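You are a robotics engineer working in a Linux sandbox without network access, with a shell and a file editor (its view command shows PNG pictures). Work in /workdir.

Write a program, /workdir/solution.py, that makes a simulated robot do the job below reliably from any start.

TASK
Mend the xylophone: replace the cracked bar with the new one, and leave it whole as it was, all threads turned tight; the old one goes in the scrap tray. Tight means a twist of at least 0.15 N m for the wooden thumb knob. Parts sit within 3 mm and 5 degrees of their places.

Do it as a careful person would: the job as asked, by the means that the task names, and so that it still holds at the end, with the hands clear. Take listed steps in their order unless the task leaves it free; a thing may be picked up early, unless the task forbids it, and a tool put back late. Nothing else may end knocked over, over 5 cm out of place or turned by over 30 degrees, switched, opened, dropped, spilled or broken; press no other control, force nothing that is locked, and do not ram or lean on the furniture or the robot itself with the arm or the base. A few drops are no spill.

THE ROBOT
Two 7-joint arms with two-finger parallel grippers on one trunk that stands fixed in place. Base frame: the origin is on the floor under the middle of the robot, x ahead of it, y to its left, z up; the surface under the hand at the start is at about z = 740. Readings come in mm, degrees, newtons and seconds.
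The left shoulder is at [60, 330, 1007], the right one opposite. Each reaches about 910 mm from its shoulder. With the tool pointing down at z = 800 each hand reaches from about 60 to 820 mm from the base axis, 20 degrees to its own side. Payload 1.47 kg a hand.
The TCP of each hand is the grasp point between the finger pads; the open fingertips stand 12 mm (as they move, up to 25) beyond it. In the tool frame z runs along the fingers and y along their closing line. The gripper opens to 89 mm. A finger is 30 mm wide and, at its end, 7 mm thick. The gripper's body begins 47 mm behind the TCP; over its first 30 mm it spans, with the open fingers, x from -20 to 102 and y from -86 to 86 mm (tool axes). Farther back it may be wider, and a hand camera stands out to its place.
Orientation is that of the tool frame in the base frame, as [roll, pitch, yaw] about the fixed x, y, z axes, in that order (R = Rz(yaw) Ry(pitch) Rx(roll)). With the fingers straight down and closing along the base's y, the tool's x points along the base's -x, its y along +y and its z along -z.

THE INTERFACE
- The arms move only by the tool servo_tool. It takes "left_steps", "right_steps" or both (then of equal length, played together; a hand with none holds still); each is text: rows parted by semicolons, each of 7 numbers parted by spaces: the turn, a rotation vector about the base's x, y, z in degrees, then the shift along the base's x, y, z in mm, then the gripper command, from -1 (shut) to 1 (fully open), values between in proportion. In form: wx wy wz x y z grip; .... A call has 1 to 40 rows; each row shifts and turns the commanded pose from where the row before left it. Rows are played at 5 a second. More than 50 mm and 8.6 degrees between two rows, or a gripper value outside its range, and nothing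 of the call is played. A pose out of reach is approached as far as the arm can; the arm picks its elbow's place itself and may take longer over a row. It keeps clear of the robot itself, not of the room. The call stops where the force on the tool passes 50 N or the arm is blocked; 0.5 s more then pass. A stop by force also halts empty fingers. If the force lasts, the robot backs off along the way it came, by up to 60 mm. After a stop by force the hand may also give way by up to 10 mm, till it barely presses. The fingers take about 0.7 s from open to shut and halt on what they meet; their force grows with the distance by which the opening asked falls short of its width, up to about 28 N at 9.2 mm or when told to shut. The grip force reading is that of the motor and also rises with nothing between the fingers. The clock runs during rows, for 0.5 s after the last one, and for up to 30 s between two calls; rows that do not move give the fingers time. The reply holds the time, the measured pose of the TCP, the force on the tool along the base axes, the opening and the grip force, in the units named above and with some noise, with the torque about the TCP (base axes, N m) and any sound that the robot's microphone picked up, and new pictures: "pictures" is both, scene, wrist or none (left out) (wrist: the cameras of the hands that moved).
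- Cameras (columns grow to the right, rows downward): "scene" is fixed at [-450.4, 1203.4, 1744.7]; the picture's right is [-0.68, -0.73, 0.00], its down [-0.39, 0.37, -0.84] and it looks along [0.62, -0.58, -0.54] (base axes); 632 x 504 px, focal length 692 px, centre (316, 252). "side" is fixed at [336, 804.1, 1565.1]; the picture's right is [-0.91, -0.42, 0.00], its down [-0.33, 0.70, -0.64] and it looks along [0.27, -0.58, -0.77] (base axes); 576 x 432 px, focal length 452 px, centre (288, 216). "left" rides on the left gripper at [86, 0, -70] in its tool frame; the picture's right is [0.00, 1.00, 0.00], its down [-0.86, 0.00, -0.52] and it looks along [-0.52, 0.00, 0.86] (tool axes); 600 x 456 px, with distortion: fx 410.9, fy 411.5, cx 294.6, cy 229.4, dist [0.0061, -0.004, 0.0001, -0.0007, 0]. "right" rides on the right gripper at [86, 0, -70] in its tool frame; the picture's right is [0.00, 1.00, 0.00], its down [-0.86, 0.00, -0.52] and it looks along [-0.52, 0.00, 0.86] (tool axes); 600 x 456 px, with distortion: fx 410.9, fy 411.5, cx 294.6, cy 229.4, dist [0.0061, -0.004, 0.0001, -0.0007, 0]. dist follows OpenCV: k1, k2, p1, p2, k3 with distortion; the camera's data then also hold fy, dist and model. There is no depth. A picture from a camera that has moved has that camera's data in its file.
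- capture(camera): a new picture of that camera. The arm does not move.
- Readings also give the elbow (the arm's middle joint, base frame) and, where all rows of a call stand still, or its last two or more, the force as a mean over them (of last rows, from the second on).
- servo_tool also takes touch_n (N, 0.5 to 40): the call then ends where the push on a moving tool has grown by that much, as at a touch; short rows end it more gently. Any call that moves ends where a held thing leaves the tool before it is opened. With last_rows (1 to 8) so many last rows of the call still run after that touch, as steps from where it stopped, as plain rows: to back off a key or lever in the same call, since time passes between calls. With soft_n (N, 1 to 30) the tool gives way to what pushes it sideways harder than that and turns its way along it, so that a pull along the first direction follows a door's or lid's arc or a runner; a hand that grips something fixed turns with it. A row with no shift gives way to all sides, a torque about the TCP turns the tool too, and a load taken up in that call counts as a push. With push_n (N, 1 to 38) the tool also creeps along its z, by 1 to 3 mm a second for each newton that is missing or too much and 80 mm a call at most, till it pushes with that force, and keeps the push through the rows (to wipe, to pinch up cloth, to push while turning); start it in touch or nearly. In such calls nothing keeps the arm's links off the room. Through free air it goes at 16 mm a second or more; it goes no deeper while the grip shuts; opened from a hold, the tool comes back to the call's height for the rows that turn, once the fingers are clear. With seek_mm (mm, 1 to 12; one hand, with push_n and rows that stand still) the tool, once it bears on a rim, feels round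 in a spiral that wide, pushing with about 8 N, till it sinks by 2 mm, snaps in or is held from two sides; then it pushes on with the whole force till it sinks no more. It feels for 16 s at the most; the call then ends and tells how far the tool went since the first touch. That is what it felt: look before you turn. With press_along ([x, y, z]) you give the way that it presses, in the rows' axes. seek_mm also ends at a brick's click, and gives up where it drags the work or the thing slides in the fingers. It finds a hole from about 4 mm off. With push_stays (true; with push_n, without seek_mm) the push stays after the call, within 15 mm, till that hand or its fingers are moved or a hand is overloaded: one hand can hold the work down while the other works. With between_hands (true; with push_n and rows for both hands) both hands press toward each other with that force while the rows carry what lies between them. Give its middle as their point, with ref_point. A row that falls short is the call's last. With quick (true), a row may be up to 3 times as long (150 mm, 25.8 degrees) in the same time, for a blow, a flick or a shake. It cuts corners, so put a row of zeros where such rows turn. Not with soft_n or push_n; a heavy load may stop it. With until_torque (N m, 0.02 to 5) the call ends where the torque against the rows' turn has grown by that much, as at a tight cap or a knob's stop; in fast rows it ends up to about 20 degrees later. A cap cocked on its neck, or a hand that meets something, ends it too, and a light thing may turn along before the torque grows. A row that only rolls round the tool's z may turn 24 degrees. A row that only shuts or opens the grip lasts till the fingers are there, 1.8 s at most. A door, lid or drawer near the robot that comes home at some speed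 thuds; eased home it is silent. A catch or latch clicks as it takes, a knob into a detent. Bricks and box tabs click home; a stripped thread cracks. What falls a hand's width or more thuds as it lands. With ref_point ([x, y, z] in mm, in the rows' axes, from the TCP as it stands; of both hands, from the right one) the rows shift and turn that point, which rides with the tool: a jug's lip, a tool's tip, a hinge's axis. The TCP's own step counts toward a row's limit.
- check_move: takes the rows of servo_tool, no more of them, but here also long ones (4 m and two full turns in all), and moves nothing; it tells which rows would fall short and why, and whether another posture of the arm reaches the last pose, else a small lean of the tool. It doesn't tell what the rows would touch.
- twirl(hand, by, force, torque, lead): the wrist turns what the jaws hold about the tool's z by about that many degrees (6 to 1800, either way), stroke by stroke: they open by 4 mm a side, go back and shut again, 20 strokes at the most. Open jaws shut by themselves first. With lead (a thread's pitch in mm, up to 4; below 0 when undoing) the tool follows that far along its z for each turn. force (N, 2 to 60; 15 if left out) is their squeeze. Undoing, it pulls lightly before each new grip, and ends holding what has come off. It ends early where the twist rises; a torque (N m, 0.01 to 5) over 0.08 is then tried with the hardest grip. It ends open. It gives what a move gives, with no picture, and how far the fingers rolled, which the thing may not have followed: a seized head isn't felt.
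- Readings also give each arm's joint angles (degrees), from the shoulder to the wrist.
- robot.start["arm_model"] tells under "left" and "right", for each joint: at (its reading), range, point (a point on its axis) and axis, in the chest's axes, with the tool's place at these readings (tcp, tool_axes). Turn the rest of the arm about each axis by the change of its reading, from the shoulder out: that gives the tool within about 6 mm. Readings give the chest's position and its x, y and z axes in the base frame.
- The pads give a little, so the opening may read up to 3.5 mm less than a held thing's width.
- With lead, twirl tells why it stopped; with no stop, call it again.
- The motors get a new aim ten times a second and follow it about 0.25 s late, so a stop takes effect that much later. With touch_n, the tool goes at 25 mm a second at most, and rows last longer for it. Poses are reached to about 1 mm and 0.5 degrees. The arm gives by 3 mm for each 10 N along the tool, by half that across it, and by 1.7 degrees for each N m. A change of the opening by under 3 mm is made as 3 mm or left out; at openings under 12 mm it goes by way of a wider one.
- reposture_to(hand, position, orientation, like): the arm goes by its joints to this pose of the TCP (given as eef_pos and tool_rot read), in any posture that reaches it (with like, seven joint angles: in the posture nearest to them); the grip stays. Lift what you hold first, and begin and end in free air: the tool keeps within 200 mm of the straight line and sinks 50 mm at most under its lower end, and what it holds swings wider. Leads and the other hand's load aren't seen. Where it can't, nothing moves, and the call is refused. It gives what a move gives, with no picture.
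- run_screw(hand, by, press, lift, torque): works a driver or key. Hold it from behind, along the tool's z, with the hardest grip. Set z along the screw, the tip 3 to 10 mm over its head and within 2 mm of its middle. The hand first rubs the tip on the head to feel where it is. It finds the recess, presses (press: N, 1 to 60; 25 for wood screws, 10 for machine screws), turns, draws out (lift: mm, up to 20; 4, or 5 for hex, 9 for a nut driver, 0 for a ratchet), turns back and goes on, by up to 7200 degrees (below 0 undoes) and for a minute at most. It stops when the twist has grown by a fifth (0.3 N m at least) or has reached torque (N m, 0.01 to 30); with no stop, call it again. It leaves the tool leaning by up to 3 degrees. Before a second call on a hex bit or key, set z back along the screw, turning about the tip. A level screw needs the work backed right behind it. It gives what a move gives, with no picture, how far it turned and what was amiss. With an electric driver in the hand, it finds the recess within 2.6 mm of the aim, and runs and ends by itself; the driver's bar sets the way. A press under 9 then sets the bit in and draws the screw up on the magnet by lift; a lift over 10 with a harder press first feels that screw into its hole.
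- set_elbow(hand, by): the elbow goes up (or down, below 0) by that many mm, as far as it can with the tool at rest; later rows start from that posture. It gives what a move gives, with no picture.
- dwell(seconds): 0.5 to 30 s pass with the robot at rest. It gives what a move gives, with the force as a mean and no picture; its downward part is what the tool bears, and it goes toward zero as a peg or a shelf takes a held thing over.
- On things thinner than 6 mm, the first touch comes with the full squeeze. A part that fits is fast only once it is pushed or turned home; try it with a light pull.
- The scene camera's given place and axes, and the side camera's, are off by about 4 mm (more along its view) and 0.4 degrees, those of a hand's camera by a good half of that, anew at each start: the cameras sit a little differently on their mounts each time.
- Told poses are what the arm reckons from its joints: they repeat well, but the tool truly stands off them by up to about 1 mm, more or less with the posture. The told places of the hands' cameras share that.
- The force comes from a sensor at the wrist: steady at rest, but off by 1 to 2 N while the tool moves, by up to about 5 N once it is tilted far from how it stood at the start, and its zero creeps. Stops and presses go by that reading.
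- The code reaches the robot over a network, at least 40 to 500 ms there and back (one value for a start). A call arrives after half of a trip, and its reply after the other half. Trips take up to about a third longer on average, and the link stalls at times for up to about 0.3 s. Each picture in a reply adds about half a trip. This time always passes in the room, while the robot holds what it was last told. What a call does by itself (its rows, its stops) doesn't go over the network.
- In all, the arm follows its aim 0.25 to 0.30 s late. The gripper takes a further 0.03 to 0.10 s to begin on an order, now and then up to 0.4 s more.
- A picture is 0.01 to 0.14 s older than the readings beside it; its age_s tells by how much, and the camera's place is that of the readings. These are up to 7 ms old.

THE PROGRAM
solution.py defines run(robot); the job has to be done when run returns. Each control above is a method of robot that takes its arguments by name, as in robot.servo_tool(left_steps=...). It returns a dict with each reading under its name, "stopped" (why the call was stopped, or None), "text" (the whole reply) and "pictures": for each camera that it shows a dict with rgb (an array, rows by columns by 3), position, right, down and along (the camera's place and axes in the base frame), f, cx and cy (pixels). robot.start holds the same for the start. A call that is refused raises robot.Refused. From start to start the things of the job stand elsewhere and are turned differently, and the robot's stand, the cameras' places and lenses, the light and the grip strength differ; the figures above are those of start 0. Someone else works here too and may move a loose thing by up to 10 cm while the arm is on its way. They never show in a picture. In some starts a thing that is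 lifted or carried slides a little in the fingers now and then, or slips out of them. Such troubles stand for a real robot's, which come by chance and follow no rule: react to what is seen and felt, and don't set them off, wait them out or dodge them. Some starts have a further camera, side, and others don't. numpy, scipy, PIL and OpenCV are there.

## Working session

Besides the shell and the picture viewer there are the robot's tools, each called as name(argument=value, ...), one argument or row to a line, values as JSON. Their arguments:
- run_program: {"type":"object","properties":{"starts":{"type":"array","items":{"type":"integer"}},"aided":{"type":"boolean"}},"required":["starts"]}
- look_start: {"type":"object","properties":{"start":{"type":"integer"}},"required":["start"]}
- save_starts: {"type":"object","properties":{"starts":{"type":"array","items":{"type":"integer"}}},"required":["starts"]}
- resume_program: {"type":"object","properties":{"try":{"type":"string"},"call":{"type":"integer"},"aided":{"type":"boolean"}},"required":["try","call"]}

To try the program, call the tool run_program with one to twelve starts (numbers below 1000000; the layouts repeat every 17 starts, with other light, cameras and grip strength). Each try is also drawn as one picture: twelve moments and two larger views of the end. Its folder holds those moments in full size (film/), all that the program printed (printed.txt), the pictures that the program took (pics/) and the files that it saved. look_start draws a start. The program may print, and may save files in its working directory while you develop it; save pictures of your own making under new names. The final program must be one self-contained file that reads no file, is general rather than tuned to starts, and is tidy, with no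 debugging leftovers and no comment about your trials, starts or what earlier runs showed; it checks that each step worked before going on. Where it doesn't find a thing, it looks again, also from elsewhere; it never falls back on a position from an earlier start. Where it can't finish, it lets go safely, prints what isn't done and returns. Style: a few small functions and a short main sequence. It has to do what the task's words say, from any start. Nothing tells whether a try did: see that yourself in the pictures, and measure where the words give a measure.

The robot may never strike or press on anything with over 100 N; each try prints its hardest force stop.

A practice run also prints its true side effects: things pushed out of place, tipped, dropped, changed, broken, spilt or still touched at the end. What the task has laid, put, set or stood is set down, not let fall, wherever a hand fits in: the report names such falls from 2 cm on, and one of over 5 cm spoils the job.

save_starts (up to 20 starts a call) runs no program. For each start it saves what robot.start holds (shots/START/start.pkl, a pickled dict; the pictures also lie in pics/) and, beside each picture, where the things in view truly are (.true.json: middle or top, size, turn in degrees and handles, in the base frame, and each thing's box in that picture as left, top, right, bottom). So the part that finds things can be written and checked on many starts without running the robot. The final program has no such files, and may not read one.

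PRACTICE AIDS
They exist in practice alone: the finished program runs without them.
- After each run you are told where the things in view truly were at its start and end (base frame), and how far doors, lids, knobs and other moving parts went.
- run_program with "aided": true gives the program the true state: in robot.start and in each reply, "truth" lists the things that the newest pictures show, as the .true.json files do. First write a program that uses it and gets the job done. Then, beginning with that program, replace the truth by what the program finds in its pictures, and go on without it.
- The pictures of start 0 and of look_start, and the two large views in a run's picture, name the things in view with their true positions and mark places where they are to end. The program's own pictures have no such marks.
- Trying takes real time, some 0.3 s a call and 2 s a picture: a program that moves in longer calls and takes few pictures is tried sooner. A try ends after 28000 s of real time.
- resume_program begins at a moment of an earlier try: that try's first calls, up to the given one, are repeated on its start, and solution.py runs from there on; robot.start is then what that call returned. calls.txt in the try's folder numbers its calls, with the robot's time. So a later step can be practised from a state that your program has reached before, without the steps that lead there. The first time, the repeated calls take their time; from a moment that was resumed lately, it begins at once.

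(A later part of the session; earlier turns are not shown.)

```bash
cd /workdir; sed -n 420,900p dev/main.py
```

```text
                                                 orientation=[180, 0, 0], like=PLAIN_POSTURE)


# ---------------------------------------------------------------- finding

def places_to_look(hand, thing):
    """Where the thing was; then where the fixed cameras see it; then where the hand sees it from high up."""
    yield thing.pose
    for camera in sorted(set(hand.robot.start["pictures"]) - {"left", "right"}):
        yield thing.spot([View(hand.robot.capture(camera=camera)["pictures"][camera])])
    if hand.jaws > -1:
        hand.open(89)
    for y in np.sign(hand.shoulder[1]) * np.arange(-250, 700, 220):
        hand.clear(TABLE + 320)
        yield thing.spot([hand.hover(level([600, y], TABLE), 340, lean=20)])


def find(hand, thing, height=100.0, lean=0.0):
    """Measure the thing's pose from right above it."""
    if hand.jaws > -1 and abs(hand.read("joint angles")[0]) > 110:
        hand.unwind()
    for near in places_to_look(hand, thing):
        for _ in range(3):
            if near is None:
                break
            last, near = near, thing.measure(hand.hover(near, height, lean), near)
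            if near is not None and apart(near, last) < 20:
                thing.pose = near
                return near
    raise Unfinished(f"the {thing.name} was not found")


def calibrate(hand, xylophone):
    """Learn how the hand's camera sits on its mount, from three sides of the xylophone."""
    hand.unwind()
    for _ in range(3):
        middle = find(hand, xylophone, 120)
        views = [hand.hover(middle + [0, 0, 0, 0, 0, yaw], 110) for yaw in (70, -70, 0)]
        pose, mount, support = fit(views, SOUND_BARS, middle, [8, 8, 0.5, 0.1, 0.1, 4], [3, 3, 4, 0.4, 0.4, 0.4])
        if support > 15:
            xylophone.pose, hand.mount = pose, mount
            return
    raise Unfinished(f"the {hand.side} camera's pictures do not agree")


def free_spot(hand, wish):
    """The point of the bare table nearest to `wish` that has room for a knob and the fingers."""
    hand.open(89)
    points, seen = hand.hover(level(wish, TABLE), 200, lean=20).from_above(level(wish, TABLE), 200, 2.0)
    table = np.nanmedian(seen[70:130, 70:130, :2], axis=(0, 1))
    bare = cv2.medianBlur((np.linalg.norm(seen[..., :2] - table, axis=-1) < 0.1).astype(np.uint8), 5)
    room = 2.0 * cv2.distanceTransform(bare, cv2.DIST_L2, 5)
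    cost = np.linalg.norm(points[..., :2] - wish[:2], axis=-1) + 10 * np.maximum(45 - room, 0)
    return points.reshape(-1, 3)[cost.argmin()]


# ---------------------------------------------------------------- bars

def bar_grip(bar, lean=0.0, deeper=0.0):
    """The hand's pose on a bar's middle, with the fingers' lowest corner just over its underside."""
    tips = place(bar, [0, 0, 1.5 - BAR_HEIGHT / 2 + 15 * np.sin(np.radians(lean)) - deeper])
    return beside(np.array([*tips, bar[3], bar[4] - lean, bar[5]]), z=FINGER)


def least_lean(hand, bars):
    """The least lean with which the hand reaches a bar at all these poses."""
    return next((lean for lean in range(0, 30, 2)
                 if all(hand.shortfall(bar_grip(bar, lean)) < 0 for bar in bars)), 30)


def grip_bar(hand, bar, lean=0.0, deeper=0.0):
    grip = bar_grip(bar, lean, deeper)
    hand.open(40)
    if not hand.settle(raised(grip, 33)) or hand.feel(grip[2]) > deeper + 3:
        return False
    hand.shut()
    return hand.holds(BAR_WIDTH)


def lift_bar(hand, bar):
    """Raise the gripped bar to the carrying height; False if it sticks or slips away."""
    return hand.feel(hand.pose[2] + CARRY + BAR_HEIGHT / 2 - bar[2]) < 5 and hand.holds(BAR_WIDTH)


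def lay_bar(hand, goal):
    """Carry the held bar on a level, and set it down with the hand at `goal`."""
    hand.go(raised(goal, hand.pose[2] - goal[2]), pace=25)
    if hand.holds(BAR_WIDTH):
        hand.feel(goal[2] - 8)


def seat_bar(hand, xylophone, offset):
    """Line the held bar's holes up with the studs by eye, and lower it; `offset` is its place in the hand."""
    holes = np.array([[-STUD_X, 0, 0], [STUD_X, 0, 0]])
    held = beside(hand.pose, *offset)
    for _ in range(5):
        hand.go(hand.carrying(held, raised(xylophone.pose, CARRY + BAR_HEIGHT / 2 - BAR_LEVEL)), pace=25)
        if not hand.holds(BAR_WIDTH):
            return False
        view = hand.look()
        held, _, support = fit([view], HELD_BAR, beside(hand.pose, *offset), [4, 1, 4, 0.3, 3, 1])
        slot = xylophone.measure(view, xylophone.pose)
        if slot is None or support < 8:
            return False
        offset, xylophone.pose = local(hand.pose, held[:3]), slot
        miss = np.abs(place(held, holes) - place(slot, holes))[:, :2].max()
        if miss < 0.7:
            break
    return miss < 2 and hand.feel(hand.pose[2] + slot[2] - held[2] - 3) < 6


# ---------------------------------------------------------------- knobs

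def knob_grip(xylophone, x):
    """The hand's pose on the seated knob at x."""
    foot = place(xylophone.pose, [x, 0, BAR_HEIGHT / 2])
    return level(foot, foot[2] + KNOB_GRIP)


def regrip(hand, pose):
    """Open the fingers round the knob, and wind the wrist to that pose."""
    hand.play(hand.jaw_rows(35) + hand.spin_rows(hand.swing_to(pose[5])))
    hand.go(pose)


def bears_pull(hand, rows, idle):
    """Run the rows, then rise little by little; True as soon as a thread holds against it."""
    for first in (rows, [], [], []):
        hand.play(first + hand.rise_rows(2.5), still=3)
        if hand.read("ft_force")[2] - idle < -1.5:
            return True
    return False


def unscrew(hand, grip):
    """Turn a knob off its stud; True when it ends loose in the fingers."""
    grip = hand.wound_to(grip, -STROKE / 2)
    hand.open(35)
    if not hand.settle(raised(grip, 28)) or hand.feel(grip[2]) > 3:
        return False
    for stroke in range(1, 14):
        idle = hand.read("ft_force")[2]
        threaded = bears_pull(hand, hand.jaw_rows(0) + hand.spin_rows(STROKE, lead=THREAD_PITCH), idle)
        if not threaded or not hand.holds(KNOB_WIDTH):
            return hand.holds(KNOB_WIDTH)
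        regrip(hand, raised(grip, min(stroke * THREAD_PITCH * STROKE / 360, THREAD_LENGTH)))
    return False


def stand_knob(hand, spot):
    """Carry the held knob to a spot on the table and set it down."""
    hand.clear(CARRY + KNOB_GRIP)
    hand.go(level(spot, hand.pose[2], hand.pose[5]), pace=25)
    hand.go(level(spot, TABLE + KNOB_GRIP + 14, hand.pose[5]), pace=20)
    if hand.holds(KNOB_WIDTH):
        hand.feel(TABLE + KNOB_GRIP - 2)
    hand.let_go()


def pick_knob(hand, pose):
    """Take a knob off the table, pinching it crosswise first so that it sits on the wrist's axis."""
    grip = level(pose, TABLE + KNOB_GRIP, -90)
    hand.open(40)
    if not hand.settle(raised(grip, 22)) or hand.feel(grip[2]) > 3:
        return False
    hand.shut()
    hand.play(hand.jaw_rows(35) + hand.spin_rows(90))
    hand.shut()
    return hand.holds(KNOB_WIDTH)


def start_thread(hand, xylophone, x):
    """Press the held knob on the stud at x and give it a first stroke; True once it has caught."""
    for nudge in ((0, 0), (0, 0), (2, 0), (-2, 0), (0, 2), (0, -2)):
        find(hand, xylophone, CARRY + KNOB_GRIP - BAR_LEVEL)
        start = hand.wound_to(beside(knob_grip(xylophone, x), *nudge, THREAD_LENGTH), STROKE / 2)
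        if not hand.settle(raised(start, 18)) or not hand.holds(KNOB_WIDTH):
            return False
        idle = hand.read("ft_force")[2]
        if hand.feel(start[2] - 4) > 1.5:
            stroke = hand.rise_rows(-2) + hand.spin_rows(-STROKE, lead=THREAD_PITCH) + hand.rise_rows(2)
            if bears_pull(hand, stroke, idle):
                return True
    return False


def tighten(hand):
    """Turn the seated knob till it stands the full twist, then as far on as the pads take it."""
    regrip(hand, hand.wound_to(hand.pose, 90))
    hand.shut()
    if hand.play(hand.spin_rows(-60, pace=3), until_torque=TIGHT):
        return False
    hand.play(hand.spin_rows(-36, pace=3))
    return hand.holds(KNOB_WIDTH)


def screw_down(hand, grip):
    """Run the started knob down its stud to the pose `grip`; True if it is tight, and not before its seat."""
    grip = hand.wound_to(level(hand.pose, grip[2]), STROKE / 2)
    left = THREAD_LENGTH - THREAD_PITCH * STROKE / 360
    for _ in range(14):
        regrip(hand, raised(grip, max(left, 0)))
        hand.shut()
        easy = hand.play(hand.spin_rows(-STROKE, lead=THREAD_PITCH), until_torque=TIGHT / 2)
        left -= THREAD_PITCH * hand.swing_to(grip[5]) / 360
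        if not easy and tighten(hand):
            return left < 1.5
    return False


# ---------------------------------------------------------------- the job

class Job:
    """The left hand does the work; the right one scraps the cracked bar where it reaches better."""

    def __init__(self, robot):
        self.robot, self.left, self.right = robot, Hand(robot, "left"), Hand(robot, "right")
        any_way = range(-90, 90, 6)
        self.xylophone = Thing("xylophone", SOUND_BARS, BAR_LEVEL, range(-40, 41, 4), 0.15, [8, 8, 0.1, 0.05, 0.05, 4])
        self.new = Thing("new bar", GREEN_BAR, TABLE + 25, any_way, 0.4, [8, 8, 15, 0.3, 3, 4])
        self.old = Thing("cracked bar", GREEN_BAR, TABLE + 25, any_way, 0.4, [8, 8, 15, 0.3, 3, 4])
        self.tray = Thing("scrap tray", TRAY, TABLE + 12, any_way, 0.45, [10, 10, 1, 0.1, 0.1, 5], "table")
        self.knobs = {x: Thing("knob", KNOB, TABLE + 8, [0], 0.6, [4, 4, 0.1, 0.1, 0.1, 0.1]) for x in (-STUD_X, STUD_X)}
        self.new.not_near, self.old.not_near = [(self.old, 15)], [(self.new, 15)]
        self.tray.not_near = [(self.new, 70)]
        for x, knob in self.knobs.items():
            knob.not_near = [(self.xylophone, 12), (self.knobs[-x], 5)]
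        self.slid = np.zeros(6)

    def survey(self):
        """Find the things, and keep every search clear of the card behind the xylophone."""
        views = [hand.look(self.robot.start["pictures"][hand.side]) for hand in (self.left, self.right)]
        views.append(View(self.robot.start["pictures"]["scene"]))
        self.xylophone.pose = self.xylophone.spot(views)
        self.right.rest()
        calibrate(self.left, self.xylophone)
        self.old.pose = self.xylophone.pose
        for thing in (self.new, self.old, self.tray, *self.knobs.values()):
            thing.far_limit = self.xylophone.pose[0] + 125
        self.new.pose = self.new.spot(views)
        find(self.left, self.new)
        self.tray.pose = self.tray.spot(views)

    def slide(self, shift):
        """Slide the xylophone over the table by its yellow bar."""
        yellow = beside(self.xylophone.pose, y=BAR_PITCH)
        if grip_bar(self.left, yellow, least_lean(self.left, [yellow, yellow + shift])):
            self.left.go(self.left.pose + shift, pace=4)
            self.xylophone.pose = self.xylophone.pose + shift
            self.slid += shift
        self.left.let_go()

    def draw_near(self):
        """Measure the xylophone, and slide it nearer if its far stud is out of reach."""
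        for _ in range(4):
            far = beside(find(self.left, self.xylophone), x=STUD_X, z=50)
            if self.left.shortfall(far) < 3:
                return
            self.slide(self.left.within_reach(far) - far)
        raise Unfinished("the xylophone is out of reach")

    def slide_back(self):
        for _ in range(3):
            if self.slid.any():
                find(self.left, self.xylophone)
                self.slide(-self.slid)

    def take_off_knob(self, x):
        """Unscrew the knob at x and stand it on the table before the xylophone."""
        hand, knob = self.left, self.knobs[x]
        for _ in range(3):
            self.draw_near()
            spot = free_spot(hand, place(self.xylophone.pose, [-130, 0.8 * x, 0]))
            self.draw_near()
            if unscrew(hand, knob_grip(self.xylophone, x)):
                stand_knob(hand, spot)
                knob.pose = level(spot, knob.z)
                find(hand, knob)
                return
            hand.let_go(35)
        raise Unfinished("a knob of the cracked bar does not come off")

    def on_studs(self, bar):
        return (np.abs(bar - self.xylophone.pose) < [4, 3, 7, 5, 7, 4]).all()

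    def scrap_place(self, hand):
        """Where this hand lays the cracked bar: in the tray's middle, or as far toward itself as there is room."""
        middle = level(self.tray.pose, TABLE + 10, self.tray.pose[5])
        if hand.shortfall(bar_grip(middle)) < 0:
            return middle
        return beside(middle, *np.sign(local(middle, hand.shoulder)) * [18, 25, 0])

    def scrapping_hand(self):
        """The hand that reaches both the cracked bar and the tray with the least lean, made ready."""
        self.old.pose = find(self.left, self.xylophone)
        if self.tray.pose is not None:
            left, right = (least_lean(hand, [self.old.pose, self.scrap_place(hand)]) for hand in (self.left, self.right))
            if left <= right:
                return self.left
        self.left.rest()
        calibrate(self.right, self.xylophone)
        return self.right

    def scrap_old_bar(self):
        hand, old = self.scrapping_hand(), self.old
        for _ in range(6):
            hand.open(89)
            find(hand, self.tray, 220, lean=20)
            lean = least_lean(hand, [old.pose, self.scrap_place(hand)])
            pose = find(hand, old, lean=lean)
            if pose[2] < TABLE + 18 and self.tray.covers(place(pose, [[-65, 0, 0], [65, 0, 0]]), 0).all():
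                return self.right.rest()
            if self.on_studs(pose):
                pose = self.xylophone.pose
            if grip_bar(hand, pose, lean):
                goal = hand.carrying(pose, self.scrap_place(hand))
                if lift_bar(hand, pose):
                    lay_bar(hand, goal)
                    old.pose = self.scrap_place(hand)
            hand.let_go()
        raise Unfinished("the cracked bar does not get into the tray")

    def fit_new_bar(self):
        hand, new = self.left, self.new
        for _ in range(6):
            self.draw_near()
            pose = find(hand, new)
            if self.on_studs(pose):
                return
            if grip_bar(hand, pose, deeper=5):
                grip = hand.pose
                if lift_bar(hand, pose) and seat_bar(hand, self.xylophone, local(grip, pose[:3])):
                    new.pose = self.xylophone.pose
                elif hand.holds(BAR_WIDTH):
                    hand.clear(CARRY + 30)
                    lay_bar(hand, grip)
            hand.let_go()
        raise Unfinished("the new bar does not go onto its studs")

    def put_on_knob(self, x):
        """Screw the knob of the stud at x on again, tight."""
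        hand, knob = self.left, self.knobs[x]
        for _ in range(5):
            self.draw_near()
            if pick_knob(hand, find(hand, knob)) and start_thread(hand, self.xylophone, x):
                knob.pose = None
                tight = screw_down(hand, knob_grip(self.xylophone, x))
                hand.let_go(35)
                if tight:
                    return
                self.take_off_knob(x)
            elif hand.holds(KNOB_WIDTH):
                stand_knob(hand, knob.pose)
            else:
                hand.let_go()
        raise Unfinished("a knob does not go onto its stud")

    def withdraw(self):
        """Set down whatever is still held, and take the hands clear."""
        for hand in (self.left, self.right):
            if hand.jaws == -1:
                hand.feel(TABLE + FINGER)
                hand.open(hand.read("opening") + 6)
            hand.clear(TABLE + 200)


def run(robot):
    job = Job(robot)
    steps = [("finding the parts", job.survey),
             ("taking the near knob off", lambda: job.take_off_knob(-STUD_X)),
             ("taking the far knob off", lambda: job.take_off_knob(STUD_X)),
             ("scrapping the cracked bar", job.scrap_old_bar),
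             ("fitting the new bar", job.fit_new_bar),
             ("screwing the far knob tight", lambda: job.put_on_knob(STUD_X)),
             ("screwing the near knob tight", lambda: job.put_on_knob(-STUD_X)),
             ("putting the xylophone back in its place", job.slide_back)]
    try:
        while steps:
            steps[0][1]()
            steps.pop(0)
        print("The xylophone is mended.")
    except (Unfinished, robot.Refused) as trouble:
        print(f"Stopped: {trouble}. Not done: {', '.join(name for name, _ in steps)}.")
    job.withdraw()
```

```bash
cd /workdir; cat dev/lg.sh; cat dev/harness.py; python3 dev/sumry.py '020_*'; ls runs | tail -30
```

```text
# compact log view: lg.sh run from to [width]
sed -n "$2,$3p" runs/$1/log.txt | sed -E 's/ r [-0-9.]+ [-0-9.]+ / r /; s/servo ([lr])/\1/; s/STOP stopped in row ([0-9]+) \((left|right) hand\): (.{28}).*/STOP \1 \3/; s/^ +//; s/ d 0.0 0.0 / d /; s/\[\(.*//' | cut -c1-${4:-150}


# ================= development harness (not part of the final program) =================
import pickle as _pk, functools as _ft, traceback as _tb
_log = open('log.txt', 'w')
_depth = [0]; _n = [0]
np.set_printoptions(precision=1, suppress=True, linewidth=200)
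def _w(*a):
    _log.write(' ' * _depth[0] + ' '.join(str(x) for x in a) + '\n'); _log.flush()
def _short(v):
    if isinstance(v, Hand): return v.side
    if isinstance(v, Thing): return v.name
    if isinstance(v, View): return 'pic%d' % getattr(v, 'n', -1)
    if isinstance(v, Slab): return v.colour
    if isinstance(v, (list, tuple)): return '(' + ', '.join(_short(x) for x in v) + ')'
    if isinstance(v, (float, np.floating)): return '%.2f' % v
    if callable(v) or isinstance(v, (range, _Proxy, Job)): return '_'
    return ' '.join(str(v).split())[:90]
def _trace(f, enter=True):
    @_ft.wraps(f)
    def g(*a, **k):
        if enter: _w('>', f.__name__, _short(a), k or '')
        _depth[0] += 1
        try: r = f(*a, **k)
        finally: _depth[0] -= 1
        _w('<', f.__name__, '' if enter else _short(a[:2]), '=', _short(r))
        return r
    return g
class _Proxy:
    def __init__(s, r): s._r = r; s.start = r.start; s.Refused = r.Refused
    def __getattr__(s, name):
        def call(**k):
            _n[0] += 1
            try: r = getattr(s._r, name)(**k)
            except s.Refused as e: _w('REFUSED', name, e); raise
            if name == 'capture':
                T = [(t['name'][:6], [int(c) for c in t['centre']], int(t['yaw']), t['tilt']) for t in r.get('truth') or []
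                     if 'xylo' in t['name'] or 'new' in t['name'] or 'crack' in t['name'] or ('knob' in t['name'] and (t['centre'][2] != 790 or t['tilt']))]
                _w('#%d' % _n[0], 'capture', k['camera'], T or '')
            else:
                h = 'right' if 'right_steps' in k or k.get('hand') == 'right' else 'left'
                rows = np.array([[float(x) for x in q.split()] for q in k[h + '_steps'].split(';')]) if name == 'servo_tool' else np.zeros((1, 7))
                _w('#%d' % _n[0], r['time'], name[:5], h[0], len(rows), 'd', *rows[:, [3, 4, 5, 2]].sum(0).round(1), '| p', *r[h + '_eef_pos'], 'r', *r[h + '_tool_rot'], 'J', *[int(r[h + '_joint angles'][j]) for j in (0, 1, 2, 6)],
                   'F', *r[h + '_ft_force'], 'T', r[h + '_torque'][2], 'op', r[h + '_opening'], ('STOP ' + r['stopped'][:110]) if r['stopped'] else '',
                   *[l for l in r['text'].split('\n') if 'sound' in l.lower() or 'hear' in l.lower() or 'out of reach' in l])
            return r
        return call
_vi = View.__init__
def _vinit(s, *a, **k): _vi(s, *a, **k); s.n = _n[0]
View.__init__ = _vinit
for _name, _f in list(globals().items()):
    if callable(_f) and getattr(_f, '__module__', None) == __name__ and not isinstance(_f, type) and not _name.startswith('_'):
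        if _name in ('match', 'fit', 'least_lean'): globals()[_name] = _trace(_f, False)
        elif _f.__code__.co_varnames[:1] in (('hand',), ('hands',)) and _name not in ('places_to_look', 'regrip', 'bears_pull'): globals()[_name] = _trace(_f)
for _name, _f in list(vars(Job).items()):
    if callable(_f) and _name[0] != '_' and _name not in ('scrap_place', 'on_studs'): setattr(Job, _name, _trace(_f))
_run = run
def run(robot):
    try: _run(_Proxy(robot))
    except Exception as e: _w(_tb.format_exc()); print('CRASH', repr(e))
020_start1 J1max 53 | slide@15 reposr@116 @135 STOP the held thing left the tool; the commanded pose is now lift_bar=F@135 pick_knob=F@240 slide@298 
020_start3 J1max 69 | reposr@107 pick_knob=F@217 search@224 search@225 
020_start4 J1max 82 | search@108 search@109 
020_start10 J1max 72 | search@12 search@13 reach@15 slide@25 reposr@127 pick_knob=F@239 slide@297 
020_start11 J1max 86 |  
020_start12 J1max 73 |  
020_start15 J1max 55 | slide@15 reposr@118 slide@274 
020_start16 J1max 58 | reposr@109 
020_start22 J1max 54 | reposr@108 
020_start25 J1max 74 | pick_knob=F@210 
014_start6
015_start0
016_start0
017_start0
017_start17
017_start34
017_start51
018_start1
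018_start10
018_start13
018_start15
018_start2
018_start3
018_start4
018_start5
018_start6
018_start7
018_start8
018_start9
019_start10
020_start1
020_start10
020_start11
020_start12
020_start15
020_start16
020_start22
020_start25
020_start3
020_start4
```

```bash
cd /workdir; sh dev/lg.sh 020_start3 205 232 170; ls runs/020_start3
```

```text
#118 capture right 
< match (pic118, scrap tray) = ([ 606.8 -186.7 752. 0. 0. 6. ], 0.72)
< fit ((pic118), (grey)) = ([ 614.6 -185. 755.1 -0. 0. 7.2], [-0.4 1.9 -3. 0.2 0. 0. ], 72.00)
< find  = [ 614.6 -185. 755.1 -0. 0. 7.2]
< least_lean (right, ([630.5 63.5 776. -0. 0. -7.7], [ 614.6 -185. 750. 0. -0. 7.2])) = 0
> find (right, cracked bar) {'lean': 0}
#119 314.8 r 8 d 87.5 249.8 -81.9 -13.5 | p 629.5 64.1 875.7 r -7.6 J 28 53 11 46 F -0.2 0.2 0.0 T -0.01 op 88.7 
#120 capture right 
< match (pic120, cracked bar) = ([615. 65.7 765. 0. 0. -6. ], 0.72)
< fit ((pic120), (green)) = ([630.4 63.9 778. 0. -1.5 -7.4], [-0.4 1.9 -3. 0.2 0. 0. ], 34.25)
< find  = [630.4 63.9 778. 0. -1.5 -7.4]
> grip_bar (right, [630.4 63.9 776.1 0.1 0.1 -7.4], 0) 
#121 317.0 r 1 d 0.0 0.0 | p 630.6 63.8 876.7 r -7.6 J 28 53 11 46 F -0.2 0.5 0.2 T -0.01 op 40.3 
#122 318.5 r 3 d -0.2 0.0 -47.1 0.2 | p 630.3 63.5 830.0 r -7.6 J 28 55 11 46 F 0.1 0.1 0.2 T -0.01 op 40.3 
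#123 322.1 r 14 d -33.4 0.0 | p 630.5 63.9 795.9 r -7.6 J 28 57 11 46 F 0.1 0.0 0.2 T 0.0 op 40.3 
#124 323.4 r 1 d 0.0 0.0 | p 630.5 63.9 796.2 r -7.6 J 28 57 11 46 F 0.0 0.2 0.2 T 0.0 op 34.1 
< grip_bar  = True
> lift_bar (right, [630.4 63.9 776.1 0.1 0.1 -7.4]) 
#125 327.2 r 15 d 35.8 0.0 | p 630.2 63.5 832.6 r -7.6 J 28 55 11 46 F -0.1 -0.1 0.1 T -0.01 op 34.1 
< lift_bar  = True
> lay_bar (right, [ 614.7 -184.9 770.1 0.1 0.1 7. ]) 
#126 330.3 r 11 d -15.5 -248.4 0.0 14.6 | p 614.1 -184.2 832.2 r 7.0 J 2 29 14 14 F -0.3 0.2 -0.5 T -0.01 op 34.1 
#127 336.7 r 29 d -70.2 0.0 | p 614.4 -183.7 770.5 r 7.0 J 3 35 12 15 F 0.6 0.2 1.0 T -0.01 op 34.1 STOP 28 the force on the tool change
< lay_bar  = None
#128 337.9 r 1 d 0.0 0.0 | p 614.5 -184.5 770.4 r 7.0 J 3 35 12 15 F 0.5 0.3 0.5 T -0.01 op 40.3 
#129 339.8 r 5 d 89.6 0.0 | p 613.7 -184.3 860.5 r 7.0 J 2 26 14 13 F 0.1 0.5 -0.1 T -0.01 op 40.3 
#130 341.3 r 1 d 0.0 0.0 | p 613.8 -184.4 860.2 r 7.0 J 2 26 14 13 F 0.0 0.5 -0.2 T 0.0 op 88.7 
> find (right, scrap tray, 220) {'lean': 20}
calls.txt
film
film.png
log.txt
pics
printed.txt
solution.py
```

```bash
cd /workdir; for r in 020_start3 020_start25 020_start1 020_start10; do n=$(grep -n 'pick_knob  = False' runs/$r/log.txt | cut -d: -f1); echo "== $r $n"; sh dev/lg.sh $r $((n-14)) $((n+12)) 170; done
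```

```text
== 020_start3 396
< draw_near  = None
> find (left, knob) 
#210 518.5 l 5 d -133.3 -12.1 -27.5 7.9 | p 497.5 50.8 847.4 r 0.0 J 52 18 -20 26 F 0.5 1.1 -0.5 T -0.01 op 34.7 
#211 capture left 
< match (pic211, knob) = ([496.8 50.2 748. 0. 0. 0. ], 0.99)
< fit ((pic211), (wood)) = ([496.9 50.4 748. 0. 0. 0. ], [-0.7 2. 3.3 0.2 -0.1 0.1], 17.07)
< find  = [496.9 50.4 748. 0. 0. 0. ]
> pick_knob (left, [496.9 50.4 748. 0. 0. 0. ]) 
#212 520.5 l 1 d 0.0 0.0 | p 497.3 50.8 847.5 r 0.0 J 52 18 -20 26 F 0.5 1.2 -0.5 T -0.01 op 39.7 
#213 524.1 l 14 d -0.4 -0.4 -58.5 -90.0 | p 497.2 50.7 788.8 r -89.8 J 37 24 -5 -59 F 0.5 0.4 -0.8 T -0.01 op 39.7 
#214 526.8 l 9 d -21.8 0.0 | p 497.3 51.1 766.8 r -89.8 J 37 26 -5 -60 F 0.8 0.3 -0.5 T 0.0 op 39.7 
#215 528.3 l 1 d 0.0 0.0 | p 497.3 51.1 767.1 r -89.8 J 37 26 -5 -60 F 0.7 0.3 -0.4 T 0.0 op 0.0 
#216 530.7 l 6 d 0.0 90.0 | p 497.2 51.5 767.5 r 0.2 J 53 28 -22 20 F 0.5 0.3 -0.7 T 0.0 op 34.7 
#217 532.1 l 1 d 0.0 0.0 | p 497.2 51.5 767.6 r 0.2 J 53 28 -22 20 F 0.5 0.4 -0.7 T 0.0 op 0.0 
< pick_knob  = False
#218 533.6 l 1 d 0.0 0.0 | p 497.2 51.5 767.6 r 0.1 J 53 28 -22 20 F 0.5 0.4 -0.8 T 0.0 op 40.0 
#219 535.4 l 5 d 92.4 0.0 | p 497.5 51.0 860.1 r 0.2 J 56 18 -25 25 F 0.5 0.7 -0.7 T 0.0 op 40.0 
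> draw_near (_) 
> find (left, xylophone) 
#220 537.2 l 5 d 132.9 12.6 15.8 -7.9 | p 630.4 64.0 875.7 r -7.8 J 42 38 -23 8 F 0.5 0.4 -0.3 T 0.0 op 40.0 
#221 capture left 
< match (pic221, xylophone) = ([626.9 63.6 776. 0. 0. -8. ], 0.41)
< fit ((pic221), (red, orange, yellow, blue)) = ([630.4 63.2 775.9 -0. 0. -7.7], [-0.7 2. 3.3 0.2 -0.1 0.1], 68.26)
< find  = [630.4 63.2 775.9 -0. 0. -7.7]
< draw_near  = None
> find (left, knob) 
#222 540.3 l 5 d -133.5 -13.6 -27.7 7.8 | p 496.0 50.1 847.7 r -0.2 J 56 19 -25 24 F 0.7 0.6 -0.4 T 0.0 op 40.0 
== 020_start25 388
> find (left, knob) 
#202 470.4 l 5 d -127.8 -30.9 -27.6 -0.9 | p 511.3 168.6 847.7 r -0.1 J 63 15 -45 8 F 0.4 -0.2 0.2 T -0.01 op 35.2 
#203 capture left 
< match (pic203, knob) = ([510.9 168.6 748. 0. 0. 0. ], 0.99)
< fit ((pic203), (wood)) = ([511.1 168.2 748. -0. 0. 0. ], [ 0.4 -0.1 5.4 0.3 0.1 -0. ], 18.00)
< find  = [511.1 168.2 748. -0. 0. 0. ]
> pick_knob (left, [511.1 168.2 748. -0. 0. 0. ]) 
#204 471.7 l 1 d 0.0 0.0 | p 511.1 168.6 847.6 r -0.1 J 63 15 -45 8 F 0.6 0.0 0.2 T -0.01 op 40.0 
#205 475.0 l 13 d -0.0 -0.4 -58.6 -89.9 | p 511.5 168.8 788.9 r -89.6 J 45 20 -26 -80 F 0.1 -0.1 0.2 T 0.0 op 40.0 
#206 476.1 l 2 d -0.4 -0.6 0.1 -0.4 | p 510.7 168.3 789.3 r -90.1 J 45 19 -25 -81 F 0.7 -0.2 0.2 T -0.01 op 40.0 
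#207 478.6 l 9 d -22.3 0.0 | p 511.2 168.3 766.7 r -90.0 J 45 23 -25 -83 F 0.3 -0.1 0.0 T -0.01 op 40.0 
#208 479.9 l 1 d 0.0 0.0 | p 511.3 168.1 766.7 r -90.0 J 45 23 -25 -83 F 0.1 -0.2 -0.1 T -0.01 op 0.0 
#209 482.3 l 6 d 0.0 90.0 | p 510.9 167.7 766.9 r -0.1 J 61 28 -41 -2 F 0.2 -0.2 0.2 T -0.01 op 34.8 
#210 483.6 l 1 d 0.0 0.0 | p 511.0 167.8 766.9 r -0.1 J 61 28 -41 -2 F 0.4 -0.3 0.2 T -0.01 op 0.0 
< pick_knob  = False
#211 484.9 l 1 d 0.0 0.0 | p 511.1 167.8 766.9 r -0.1 J 61 28 -41 -2 F 0.3 -0.1 0.2 T -0.01 op 40.0 
#212 486.6 l 5 d 93.1 0.0 | p 510.6 168.7 859.6 r -0.1 J 71 16 -53 7 F 0.2 0.2 -0.2 T -0.02 op 40.0 
> draw_near (_) 
> find (left, xylophone) 
#213 488.3 l 5 d 127.7 30.7 16.3 0.7 | p 638.2 199.2 876.1 r 0.4 J 48 37 -46 -4 F -0.2 -0.5 -0.1 T -0.01 op 40.0 
#214 capture left 
< match (pic214, xylophone) = ([634.8 199.4 776. 0. 0. 0. ], 0.40)
< fit ((pic214), (red, orange, yellow, blue)) = ([638.3 199.5 775.8 -0. -0. 0.5], [ 0.4 -0.1 5.4 0.3 0.1 -0. ], 70.00)
< find  = [638.3 199.5 775.8 -0. -0. 0.5]
< draw_near  = None
> find (left, knob) 
#215 491.1 l 5 d -127.1 -31.0 -28.1 -0.4 | p 510.9 168.4 847.8 r 0.4 J 71 18 -53 5 F 0.4 -0.1 0.4 T 0.0 op 40.0 
== 020_start1 444
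> find (left, knob) 
#232 569.5 l 5 d -128.4 -31.8 -27.8 1.3 | p 524.8 0.1 847.5 r 0.2 J 35 26 0 35 F 0.0 -0.4 0.8 T -0.02 op 34.8 
#233 capture left 
< match (pic233, knob) = ([523.9 0.7 748. 0. 0. 0. ], 0.98)
< fit ((pic233), (wood)) = ([524.3 0.6 748. -0. 0. -0. ], [1.8 0.9 3.8 0.3 0. 0.1], 18.00)
< find  = [524.3 0.6 748. -0. 0. -0. ]
> pick_knob (left, [524.3 0.6 748. -0. 0. -0. ]) 
#234 571.1 l 1 d 0.0 0.0 | p 524.7 0.1 847.7 r 0.3 J 35 26 0 35 F 0.1 -0.2 0.4 T -0.03 op 40.0 
#235 574.8 l 14 d -0.4 0.5 -58.7 -90.3 | p 525.3 0.3 789.8 r -90.3 J 21 33 15 -46 F 0.1 -0.2 0.9 T -0.02 op 40.0 
#236 576.1 l 2 d -1.0 0.3 -0.8 0.3 | p 524.3 0.5 789.2 r -89.7 J 21 33 16 -46 F -0.1 -0.5 0.6 T -0.02 op 40.0 
#237 578.8 l 9 d -22.2 0.0 | p 523.7 0.7 766.0 r -89.7 J 21 35 15 -46 F 0.2 -0.2 0.4 T -0.02 op 40.0 
#238 580.3 l 1 d 0.0 0.0 | p 524.6 1.1 766.0 r -89.7 J 21 35 15 -46 F 0.1 -0.3 0.5 T -0.01 op 0.0 
#239 582.7 l 6 d 0.0 90.0 | p 524.0 0.8 766.6 r 0.0 J 37 34 -1 34 F -0.6 -0.3 0.5 T -0.02 op 34.8 
#240 584.2 l 1 d 0.0 0.0 | p 523.9 0.7 766.7 r 0.1 J 37 34 -1 34 F -0.2 -0.3 0.4 T -0.02 op 0.0 
< pick_knob  = False
#241 585.7 l 1 d 0.0 0.0 | p 523.9 0.7 766.7 r 0.1 J 37 34 -1 34 F -0.3 -0.3 0.2 T -0.02 op 40.0 
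#242 587.6 l 5 d 93.3 0.0 | p 524.2 0.9 860.2 r 0.1 J 37 25 -2 34 F -0.2 -0.2 0.6 T -0.02 op 40.0 
> draw_near (_) 
> find (left, xylophone) 
#243 589.7 l 5 d 129.3 31.6 15.9 -1.0 | p 653.5 32.6 875.2 r -1.1 J 28 44 -3 24 F 0.2 -0.2 0.4 T -0.03 op 40.0 
#244 capture left 
< match (pic244, xylophone) = ([653.5 29.1 776. 0. 0. 0. ], 0.40)
< fit ((pic244), (red, orange, yellow, blue)) = ([653.3 32.4 776. -0. -0. -0.9], [1.8 0.9 3.8 0.3 0. 0.1], 68.25)
< find  = [653.3 32.4 776. -0. -0. -0.9]
< draw_near  = None
> find (left, knob) 
#245 592.8 l 5 d -129.2 -32.0 -27.2 1.1 | p 523.5 0.5 848.3 r 0.2 J 38 26 -3 34 F 0.2 0.1 0.6 T -0.03 op 40.0 
== 020_start10 435
> find (left, knob) 
#231 531.4 l 5 d -129.4 -32.5 -27.6 0.1 | p 526.7 4.7 849.0 r 0.2 J 55 28 -23 26 F -0.1 -0.2 -0.1 T 0.0 op 34.7 
#232 capture left 
< match (pic232, knob) = ([526.3 4.7 748. 0. 0. 0. ], 0.98)
< fit ((pic232), (wood)) = ([526.1 4.9 748. 0. 0. 0. ], [-1.2 0.2 0.2 0.3 0.1 0.1], 18.00)
< find  = [526.1 4.9 748. 0. 0. 0. ]
> pick_knob (left, [526.1 4.9 748. 0. 0. 0. ]) 
#233 532.9 l 1 d 0.0 0.0 | p 527.2 4.8 847.8 r 0.2 J 54 28 -23 26 F -0.2 0.1 -0.4 T 0.0 op 40.0 
#234 536.4 l 14 d -1.1 0.1 -58.8 -90.2 | p 525.7 4.3 789.8 r -89.9 J 40 31 -5 -57 F -0.2 0.2 -0.3 T 0.0 op 40.0 
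#235 537.6 l 2 d 0.4 0.6 -0.8 -0.1 | p 525.9 5.2 789.1 r -89.9 J 39 31 -5 -58 F -0.3 0.0 -0.1 T 0.0 op 40.0 
#236 540.1 l 9 d -22.1 0.0 | p 526.5 5.3 766.8 r -89.9 J 39 34 -5 -58 F 0.2 0.1 -0.2 T 0.0 op 40.0 
#237 541.5 l 1 d 0.0 0.0 | p 526.6 5.3 766.9 r -89.9 J 39 34 -5 -58 F -0.2 0.1 -0.3 T 0.0 op 0.0 
#238 543.6 l 6 d 0.0 90.0 | p 526.4 5.2 766.7 r 0.0 J 55 36 -23 22 F -0.1 0.1 0.0 T 0.0 op 34.7 
#239 545.0 l 1 d 0.0 0.0 | p 526.6 5.4 766.6 r 0.0 J 55 36 -23 22 F 0.1 0.4 -0.3 T -0.01 op 0.0 
< pick_knob  = False
#240 546.4 l 1 d 0.0 0.0 | p 526.6 5.4 766.6 r 0.0 J 55 36 -23 22 F -0.3 0.2 -0.2 T -0.01 op 40.0 
#241 548.1 l 5 d 93.4 0.0 | p 526.2 5.7 860.1 r 0.0 J 57 27 -25 25 F 0.2 0.1 -0.2 T -0.01 op 40.0 
> draw_near (_) 
> find (left, xylophone) 
#242 549.9 l 5 d 132.0 31.6 15.9 0.4 | p 658.4 37.1 876.1 r 0.5 J 40 47 -24 17 F -0.2 0.3 -0.4 T -0.02 op 40.0 
#243 capture left 
< match (pic243, xylophone) = ([654.7 37.3 776. 0. 0. 0. ], 0.42)
< fit ((pic243), (red, orange, yellow, blue)) = ([657.9 37.5 776. 0. 0. 0.4], [-1.2 0.2 0.2 0.3 0.1 0.1], 64.08)
< find  = [657.9 37.5 776. 0. 0. 0.4]
< draw_near  = None
> find (left, knob) 
#244 552.7 l 5 d -132.3 -32.2 -28.1 -0.5 | p 525.6 5.1 848.3 r -0.1 J 58 28 -27 24 F 0.0 0.0 -0.1 T -0.01 op 40.0 
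```

```bash
cd /workdir; for r in 020_start3 020_start25 020_start1 020_start10; do n=$(grep -n 'pick_knob  = False' runs/$r/log.txt | cut -d: -f1); echo "== $r $n"; sh dev/lg.sh $r $((n+12)) $((n+32)) 190 | grep -v '^#.* l [0-9]' | head -14; done
```

```text
== 020_start3 396
#223 capture left 
< match (pic223, knob) = ([448.9 116.4 748. 0. 0. 0. ], 0.55)
#224 capture scene 
< match (pic224, knob) = ([-187.3 -737.3 748. 0. 0. 0. ], 0.00)
#225 capture side 
< match (pic225, knob) = ([446.8 118. 748. 0. 0. 0. ], 1.00)
#227 capture left 
< match (pic227, knob) = ([446.8 116. 748. 0. 0. 0. ], 0.96)
< fit ((pic227), (wood)) = ([446.4 117.1 748. -0. 0. 0. ], [-0.7 2. 3.3 0.2 -0.1 0.1], 18.00)
< find  = [446.4 117.1 748. -0. 0. 0. ]
> pick_knob (left, [446.4 117.1 748. -0. 0. 0. ]) 
< pick_knob  = True
> start_thread (left, xylophone, -40.30) 
== 020_start25 388
#216 capture left 
< match (pic216, knob) = ([513.1 268.2 748. 0. 0. 0. ], 0.94)
< fit ((pic216), (wood)) = ([513. 267.3 748. 0. 0. -0. ], [ 0.4 -0.1 5.4 0.3 0.1 -0. ], 15.94)
#218 capture left 
< match (pic218, knob) = ([513. 267.3 748. 0. 0. 0. ], 0.99)
< fit ((pic218), (wood)) = ([513.7 267.2 748. -0. 0. -0. ], [ 0.4 -0.1 5.4 0.3 0.1 -0. ], 18.00)
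< find  = [513.7 267.2 748. -0. 0. -0. ]
> pick_knob (left, [513.7 267.2 748. -0. 0. -0. ]) 
< pick_knob  = True
> start_thread (left, xylophone, -40.30) 
> find (left, xylophone, 57.00) 
== 020_start1 444
#246 capture left 
< match (pic246, knob) = ([478.3 -79.4 748. 0. 0. 0. ], 0.76)
< fit ((pic246), (wood)) = ([479.7 -77.7 748. -0. 0. -0. ], [1.8 0.9 3.8 0.3 0. 0.1], 11.25)
#248 capture left 
< match (pic248, knob) = ([479.7 -77.7 748. 0. 0. 0. ], 0.97)
< fit ((pic248), (wood)) = ([479.7 -77.9 748. -0. 0. -0. ], [1.8 0.9 3.8 0.3 0. 0.1], 18.00)
< find  = [479.7 -77.9 748. -0. 0. -0. ]
> pick_knob (left, [479.7 -77.9 748. -0. 0. -0. ]) 
< pick_knob  = True
> start_thread (left, xylophone, -40.30) 
> find (left, xylophone, 57.00) 
== 020_start10 435
#245 capture left 
< match (pic245, knob) = ([486.1 -61.1 748. 0. 0. 0. ], 0.72)
< fit ((pic245), (wood)) = ([486.2 -60.7 748. -0. 0. 0. ], [-1.2 0.2 0.2 0.3 0.1 0.1], 9.07)
#247 capture left 
< match (pic247, knob) = ([484.2 -60.7 748. 0. 0. 0. ], 0.97)
< fit ((pic247), (wood)) = ([485.9 -61. 748. -0. 0. -0. ], [-1.2 0.2 0.2 0.3 0.1 0.1], 18.00)
< find  = [485.9 -61. 748. -0. 0. -0. ]
> pick_knob (left, [485.9 -61. 748. -0. 0. -0. ]) 
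< pick_knob  = True
> start_thread (left, xylophone, -40.30) 
> find (left, xylophone, 57.00) 
```

```bash
cd /workdir; n=$(grep -n 'held thing left' runs/020_start1/log.txt | head -1 | cut -d: -f1); sh dev/lg.sh 020_start1 $((n-10)) $((n+30)) 200; echo ======; n=$(grep -n '#108' runs/020_start4/log.txt | head -1 | cut -d: -f1); sh dev/lg.sh 020_start4 $((n-10)) $((n+16)) 200
```

```text
< fit ((pic129), (green)) = ([653.8 33.7 777.1 0. -1.6 -1. ], [-1.1 0.4 1.1 0.1 -0.2 -0.1], 36.00)
< find  = [653.8 33.7 777.1 0. -1.6 -1. ]
> grip_bar (right, [653.7 33.8 775.8 0. -0. -0.9], 0) 
#130 338.8 r 1 d 0.0 0.0 | p 653.8 33.6 876.0 r -0.8 J 26 55 11 35 F 0.4 0.1 -0.1 T 0.01 op 40.4 
#131 340.3 r 3 d -0.2 0.2 -46.7 -0.1 | p 653.0 33.4 829.0 r -0.8 J 25 56 11 36 F 0.4 -0.3 -0.1 T 0.01 op 40.4 
#132 341.5 r 2 d 0.6 0.4 0.3 -0.1 | p 654.0 34.1 828.9 r -0.8 J 25 56 11 36 F 0.4 -0.1 -0.2 T 0.01 op 40.4 
#133 345.2 r 14 d -32.6 0.0 | p 653.7 34.5 797.8 r -0.8 J 25 58 10 36 F 0.6 0.2 0.0 T 0.01 op 40.4 
#134 346.5 r 1 d 0.0 0.0 | p 653.6 34.5 797.6 r -1.3 J 25 58 10 37 F 0.8 0.1 -0.1 T 0.01 op 34.0 
< grip_bar  = True
> lift_bar (right, [653.7 33.8 775.8 0. -0. -0.9]) 
#135 348.6 r 15 d 36.2 0.0 | p 653.7 34.2 814.9 r -1.3 J 26 57 10 36 F 0.5 0.0 -0.1 T 0.01 op 0.0 STOP 8 the held thing left the tool
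< lift_bar  = False
#136 350.1 r 1 d 0.0 0.0 | p 653.6 34.2 814.9 r -1.3 J 26 57 10 36 F 0.8 0.3 -0.1 T 0.01 op 40.0 
#137 351.6 r 3 d 45.1 0.0 | p 653.8 34.8 860.6 r -1.3 J 26 55 10 36 F 0.6 0.1 0.0 T 0.01 op 40.0 
#138 353.0 r 1 d 0.0 0.0 | p 653.7 34.6 860.1 r -1.3 J 26 55 10 36 F 0.5 0.0 -0.1 T 0.01 op 88.8 
> find (right, scrap tray, 220) {'lean': 20}
#139 355.5 r 8 d -77.3 -240.2 100.4 -1.9 | p 576.7 -205.8 960.0 r -3.1 J 9 0 5 25 F 0.5 -0.3 0.0 T 0.03 op 88.8 
#140 capture right 
< match (pic140, scrap tray) = ([ 643.1 -209.8 752. 0. 0. -6. ], 0.71)
< fit ((pic140), (grey)) = ([ 651.6 -210. 753.9 0. 0. -3.2], [-1.1 0.4 1.1 0.1 -0.2 -0.1], 72.00)
< find  = [ 651.6 -210. 753.9 0. 0. -3.2]
< least_lean (right, ([653.8 33.7 777.1 0. -1.6 -1. ], [ 651.6 -210. 750. 0. -0. -3.2])) = 0
> find (right, cracked bar) {'lean': 0}
#141 358.9 r 8 d 74.5 238.0 -82.9 2.1 | p 650.7 32.3 878.1 r -1.0 J 26 53 10 36 F 0.5 0.1 0.1 T 0.02 op 88.8 
#142 capture right 
< match (pic142, cracked bar) = ([638.3 33.7 765. 0. 0. 0. ], 0.75)
< fit ((pic142), (green)) = ([653.4 33.9 777.1 0. -1.6 -1.6], [-1.1 0.4 1.1 0.1 -0.2 -0.1], 36.00)
< find  = [653.4 33.9 777.1 0. -1.6 -1.6]
> grip_bar (right, [653.7 33.8 775.8 0. -0. -0.9], 0) 
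#143 361.1 r 1 d 0.0 0.0 | p 650.7 32.1 878.1 r -1.0 J 26 53 10 36 F 0.6 0.0 -0.4 T 0.01 op 39.6 
#144 362.6 r 3 d 2.9 1.7 -48.8 0.1 | p 654.0 34.0 829.0 r -1.0 J 26 56 10 36 F 0.6 0.2 -0.2 T 0.03 op 39.6 
#145 366.4 r 14 d -32.7 0.0 | p 653.9 33.7 796.7 r -1.0 J 26 58 10 36 F 0.6 0.1 -0.2 T 0.02 op 39.6 
#146 367.6 r 1 d 0.0 0.0 | p 653.8 33.6 796.5 r -1.0 J 26 58 10 36 F 0.6 0.1 0.0 T 0.01 op 34.0 
< grip_bar  = True
> lift_bar (right, [653.7 33.8 775.8 0. -0. -0.9]) 
#147 371.5 r 15 d 36.2 0.0 | p 654.3 33.6 833.3 r -1.0 J 26 56 10 36 F 0.6 0.3 -0.5 T 0.01 op 34.0 
< lift_bar  = True
> lay_bar (right, [ 651.8 -210.2 770.7 0.3 0.1 -3.3]) 
#148 374.6 r 11 d -2.5 -243.8 0.0 -2.3 | p 650.3 -210.2 832.8 r -3.0 J 4 33 8 17 F 0.3 0.4 -0.5 T 0.02 op 34.0 
#149 381.1 r 29 d -70.1 0.0 | p 651.1 -210.0 770.6 r -3.0 J 4 40 9 19 F 0.6 0.3 0.1 T 0.02 op 34.0 STOP 28 the force on the tool change
< lay_bar  = None
======
< find  = [568.8 58.1 776. 0. 0. -0.1]
< least_lean (left, ([568.8 58.1 776. 0. 0. -0.1], [ 533.6 -177.1 750. 0. -0. 18. ])) = 0
< least_lean (right, ([568.8 58.1 776. 0. 0. -0.1], [ 558.5 -195.3 750. 0. -0. 18. ])) = 0
< scrapping_hand  = left
#105 266.2 l 1 d 0.0 0.0 | p 568.5 58.4 875.0 r -0.3 J 52 28 -28 17 F -0.2 0.1 0.2 T 0.0 op 88.4 
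> find (left, scrap tray, 220) {'lean': 20}
#106 268.8 l 9 d -81.6 -276.9 83.7 18.2 | p 486.5 -218.9 959.0 r 18.3 J 75 48 -32 70 F -0.1 0.1 -0.1 T -0.01 op 88.4 
#107 capture left 
< match (pic107, scrap tray) = ([ 544.5 -192.5 752. 0. 0. 18. ], 0.69)
< fit ((pic107), (grey)) = ([ 544.7 -193. 753.6 0. 0. 15.8], [-1.4 -0.5 -4.9 0.4 0. 0.1], 0.00)
#108 capture scene 
< match (pic108, scrap tray) = ([ 541.5 -220.7 752. 0. 0. -12. ], 0.38)
#109 capture side 
< match (pic109, scrap tray) = ([ 558.5 -178.3 752. 0. 0. 18. ], 0.71)
#110 271.3 l 2 d 0.4 17.4 -0.3 -0.2 | p 487.2 -200.7 958.4 r 17.7 J 76 44 -32 69 F -0.1 0.0 -0.1 T -0.01 op 88.4 
#111 capture left 
< match (pic111, scrap tray) = ([ 547.3 -192.2 752. 0. 0. 18. ], 0.70)
< fit ((pic111), (grey)) = ([ 557.3 -189.1 754.1 -0. 0. 15.9], [-1.4 -0.5 -4.9 0.4 0. 0.1], 72.00)
< find  = [ 557.3 -189.1 754.1 -0. 0. 15.9]
< least_lean (left, ([568.8 58.1 776. 0. 0. -0.1], [ 533.2 -170. 750. 0. -0. 15.9])) = 0
> find (left, cracked bar) {'lean': 0}
#112 274.4 l 9 d 81.6 258.8 -82.4 -17.8 | p 569.3 58.3 876.5 r 0.1 J 52 28 -28 18 F -0.1 0.0 -0.1 T 0.0 op 88.4 
#113 capture left 
< match (pic113, cracked bar) = ([553.3 58.1 765. 0. 0. 0. ], 0.76)
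< fit ((pic113), (green)) = ([569.2 58.1 777.9 0. -1.3 -0.1], [-1.4 -0.5 -4.9 0.4 0. 0.1], 36.00)
< find  = [569.2 58.1 777.9 0. -1.3 -0.1]
> grip_bar (left, [568.8 58.1 776. 0. 0. -0.1], 0) 
```

```bash
cd /workdir; ls runs/020_start3/pics | head -80 | tr '\n' ' '; cat dev/t14.py; cat dev/ld.py
```

```text
000_left.json 000_left.png 000_right.json 000_right.png 000_scene.json 000_scene.png 000_side.json 000_side.png 007_left.json 007_left.png 009_left.json 009_left.png 012_left.json 012_left.png 014_left.json 014_left.png 017_left.json 017_left.png 019_left.json 019_left.png 023_left.json 023_left.png 026_left.json 026_left.png 077_left.json 077_left.png 080_left.json 080_left.png 084_left.json 084_left.png 086_left.json 086_left.png 131_left.json 131_left.png 134_left.json 134_left.png 140_right.json 140_right.png 142_right.json 142_right.png 144_right.json 144_right.png 146_right.json 146_right.png 150_right.json 150_right.png 152_right.json 152_right.png 165_right.json 165_right.png 167_right.json 167_right.png 172_left.json 172_left.png 174_left.json 174_left.png 182_left.json 182_left.png 187_left.json 187_left.png 190_left.json 190_left.png 192_left.json 192_left.png 194_left.json 194_left.png 205_left.json 205_left.png 250_left.json 250_left.png 252_left.json 252_left.png 262_left.json 262_left.png 265_left.json 265_left.png 266_scene.json 266_scene.png 267_side.json 267_side.png # replay logged close measurements through the current vision code
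import sys,re,pickle; sys.path.insert(0,'dev')
from main import *
from ld import *
np.set_printoptions(precision=1,suppress=True,linewidth=150)
class R: pass
num=lambda s:np.array([float(x) for x in re.findall(r'-?\d+\.?\d*',s)])
res={}
for run in sorted(sum((glob.glob('runs/'+a) for a in sys.argv[1:]),[])):
    r=R(); r.start=pickle.load(open('shots/0/start.pkl','rb')); j=Job(r)
    th={'xylophone':j.xylophone,'new bar':j.new,'cracked bar':j.old,'scrap tray':j.tray,'knob':j.knobs[STUD_X]}
    files=[f for f in sorted(glob.glob(run+'/pics/*.png')) if not f.split('/')[-1].startswith('000')]; k=-1; st={}; L=open(run+'/log.txt').read().split('\n'); cnt={}
    for i,l in enumerate(L):
        m=re.search(r'(servo|repos) ([lr]) .*\| p (\S+ \S+ \S+) r (\S+ \S+ \S+) .* op (\S+)',l)
        if m: st[m[2]]=(num(m[3]),num(m[4]),float(m[5]))
        if ' capture ' in l: k+=1; cam=l.split()[2]
        m=re.search(r'< match \(pic(\d+), (.*)\) = \(\[(.*)\], (.*)\)',l)
        if m and m[1]!='0' and cam in('left','right') and '< fit' in L[i+1]:
            cnt[m[2]]=cnt.get(m[2],0)+1
            if m[2]=='xylophone' and cnt[m[2]]%4!=1: continue
            h=getattr(j,cam); p,ro,op=st[cam[0]]; h.reply={cam+'_eef_pos':p,cam+'_tool_rot':ro,cam+'_opening':op}
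            f=re.search(r'= \(\[(.*)\], \[(.*)\], (.*)\)',L[i+1]); h.mount=num(f[2]); v=h.look(pic(files[k])); t=th[m[2]]
            pose,score=match(v,t,num(m[3]),40 if m[2]=='knob' else 130); pose,_,sup=fit([v],t.slabs,pose,t.freedom)
            res.setdefault(m[2],[]).append((round(float(score),2),round(float(sup)),float(m[4]),round(float(f[3])),round(float(np.linalg.norm((pose-num(f[1]))[:3])),1),run[9:],m[1]))
for n,a in res.items():
    print(n,len(a),'median',np.median([x[:5] for x in a],axis=0).tolist()); print('  low score',sorted(a)[:3]); print('  low support',sorted(a,key=lambda x:x[1])[:3]); print('  moved',sorted(a,key=lambda x:-x[4])[:2])
import json,cv2,numpy as np,glob
def pic(path):
    p=json.load(open(path.replace('.png','.json'))); p['rgb']=cv2.imread(path)[:,:,::-1].copy(); return p
def nth(run,k):
    """picture of the k-th capture (0-based) after the start"""
    return pic([f for f in sorted(glob.glob(run+'/pics/*.png')) if not f.split('/')[-1].startswith('000')][k])
def bycall(run,n):
    caps=[int(l.split()[0][1:]) for l in open(run+'/log.txt') if ' capture ' in l]
    return [f for f in sorted(glob.glob(run+'/pics/*.png')) if not f.split('/')[-1].startswith('000')][caps.index(n)]
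```

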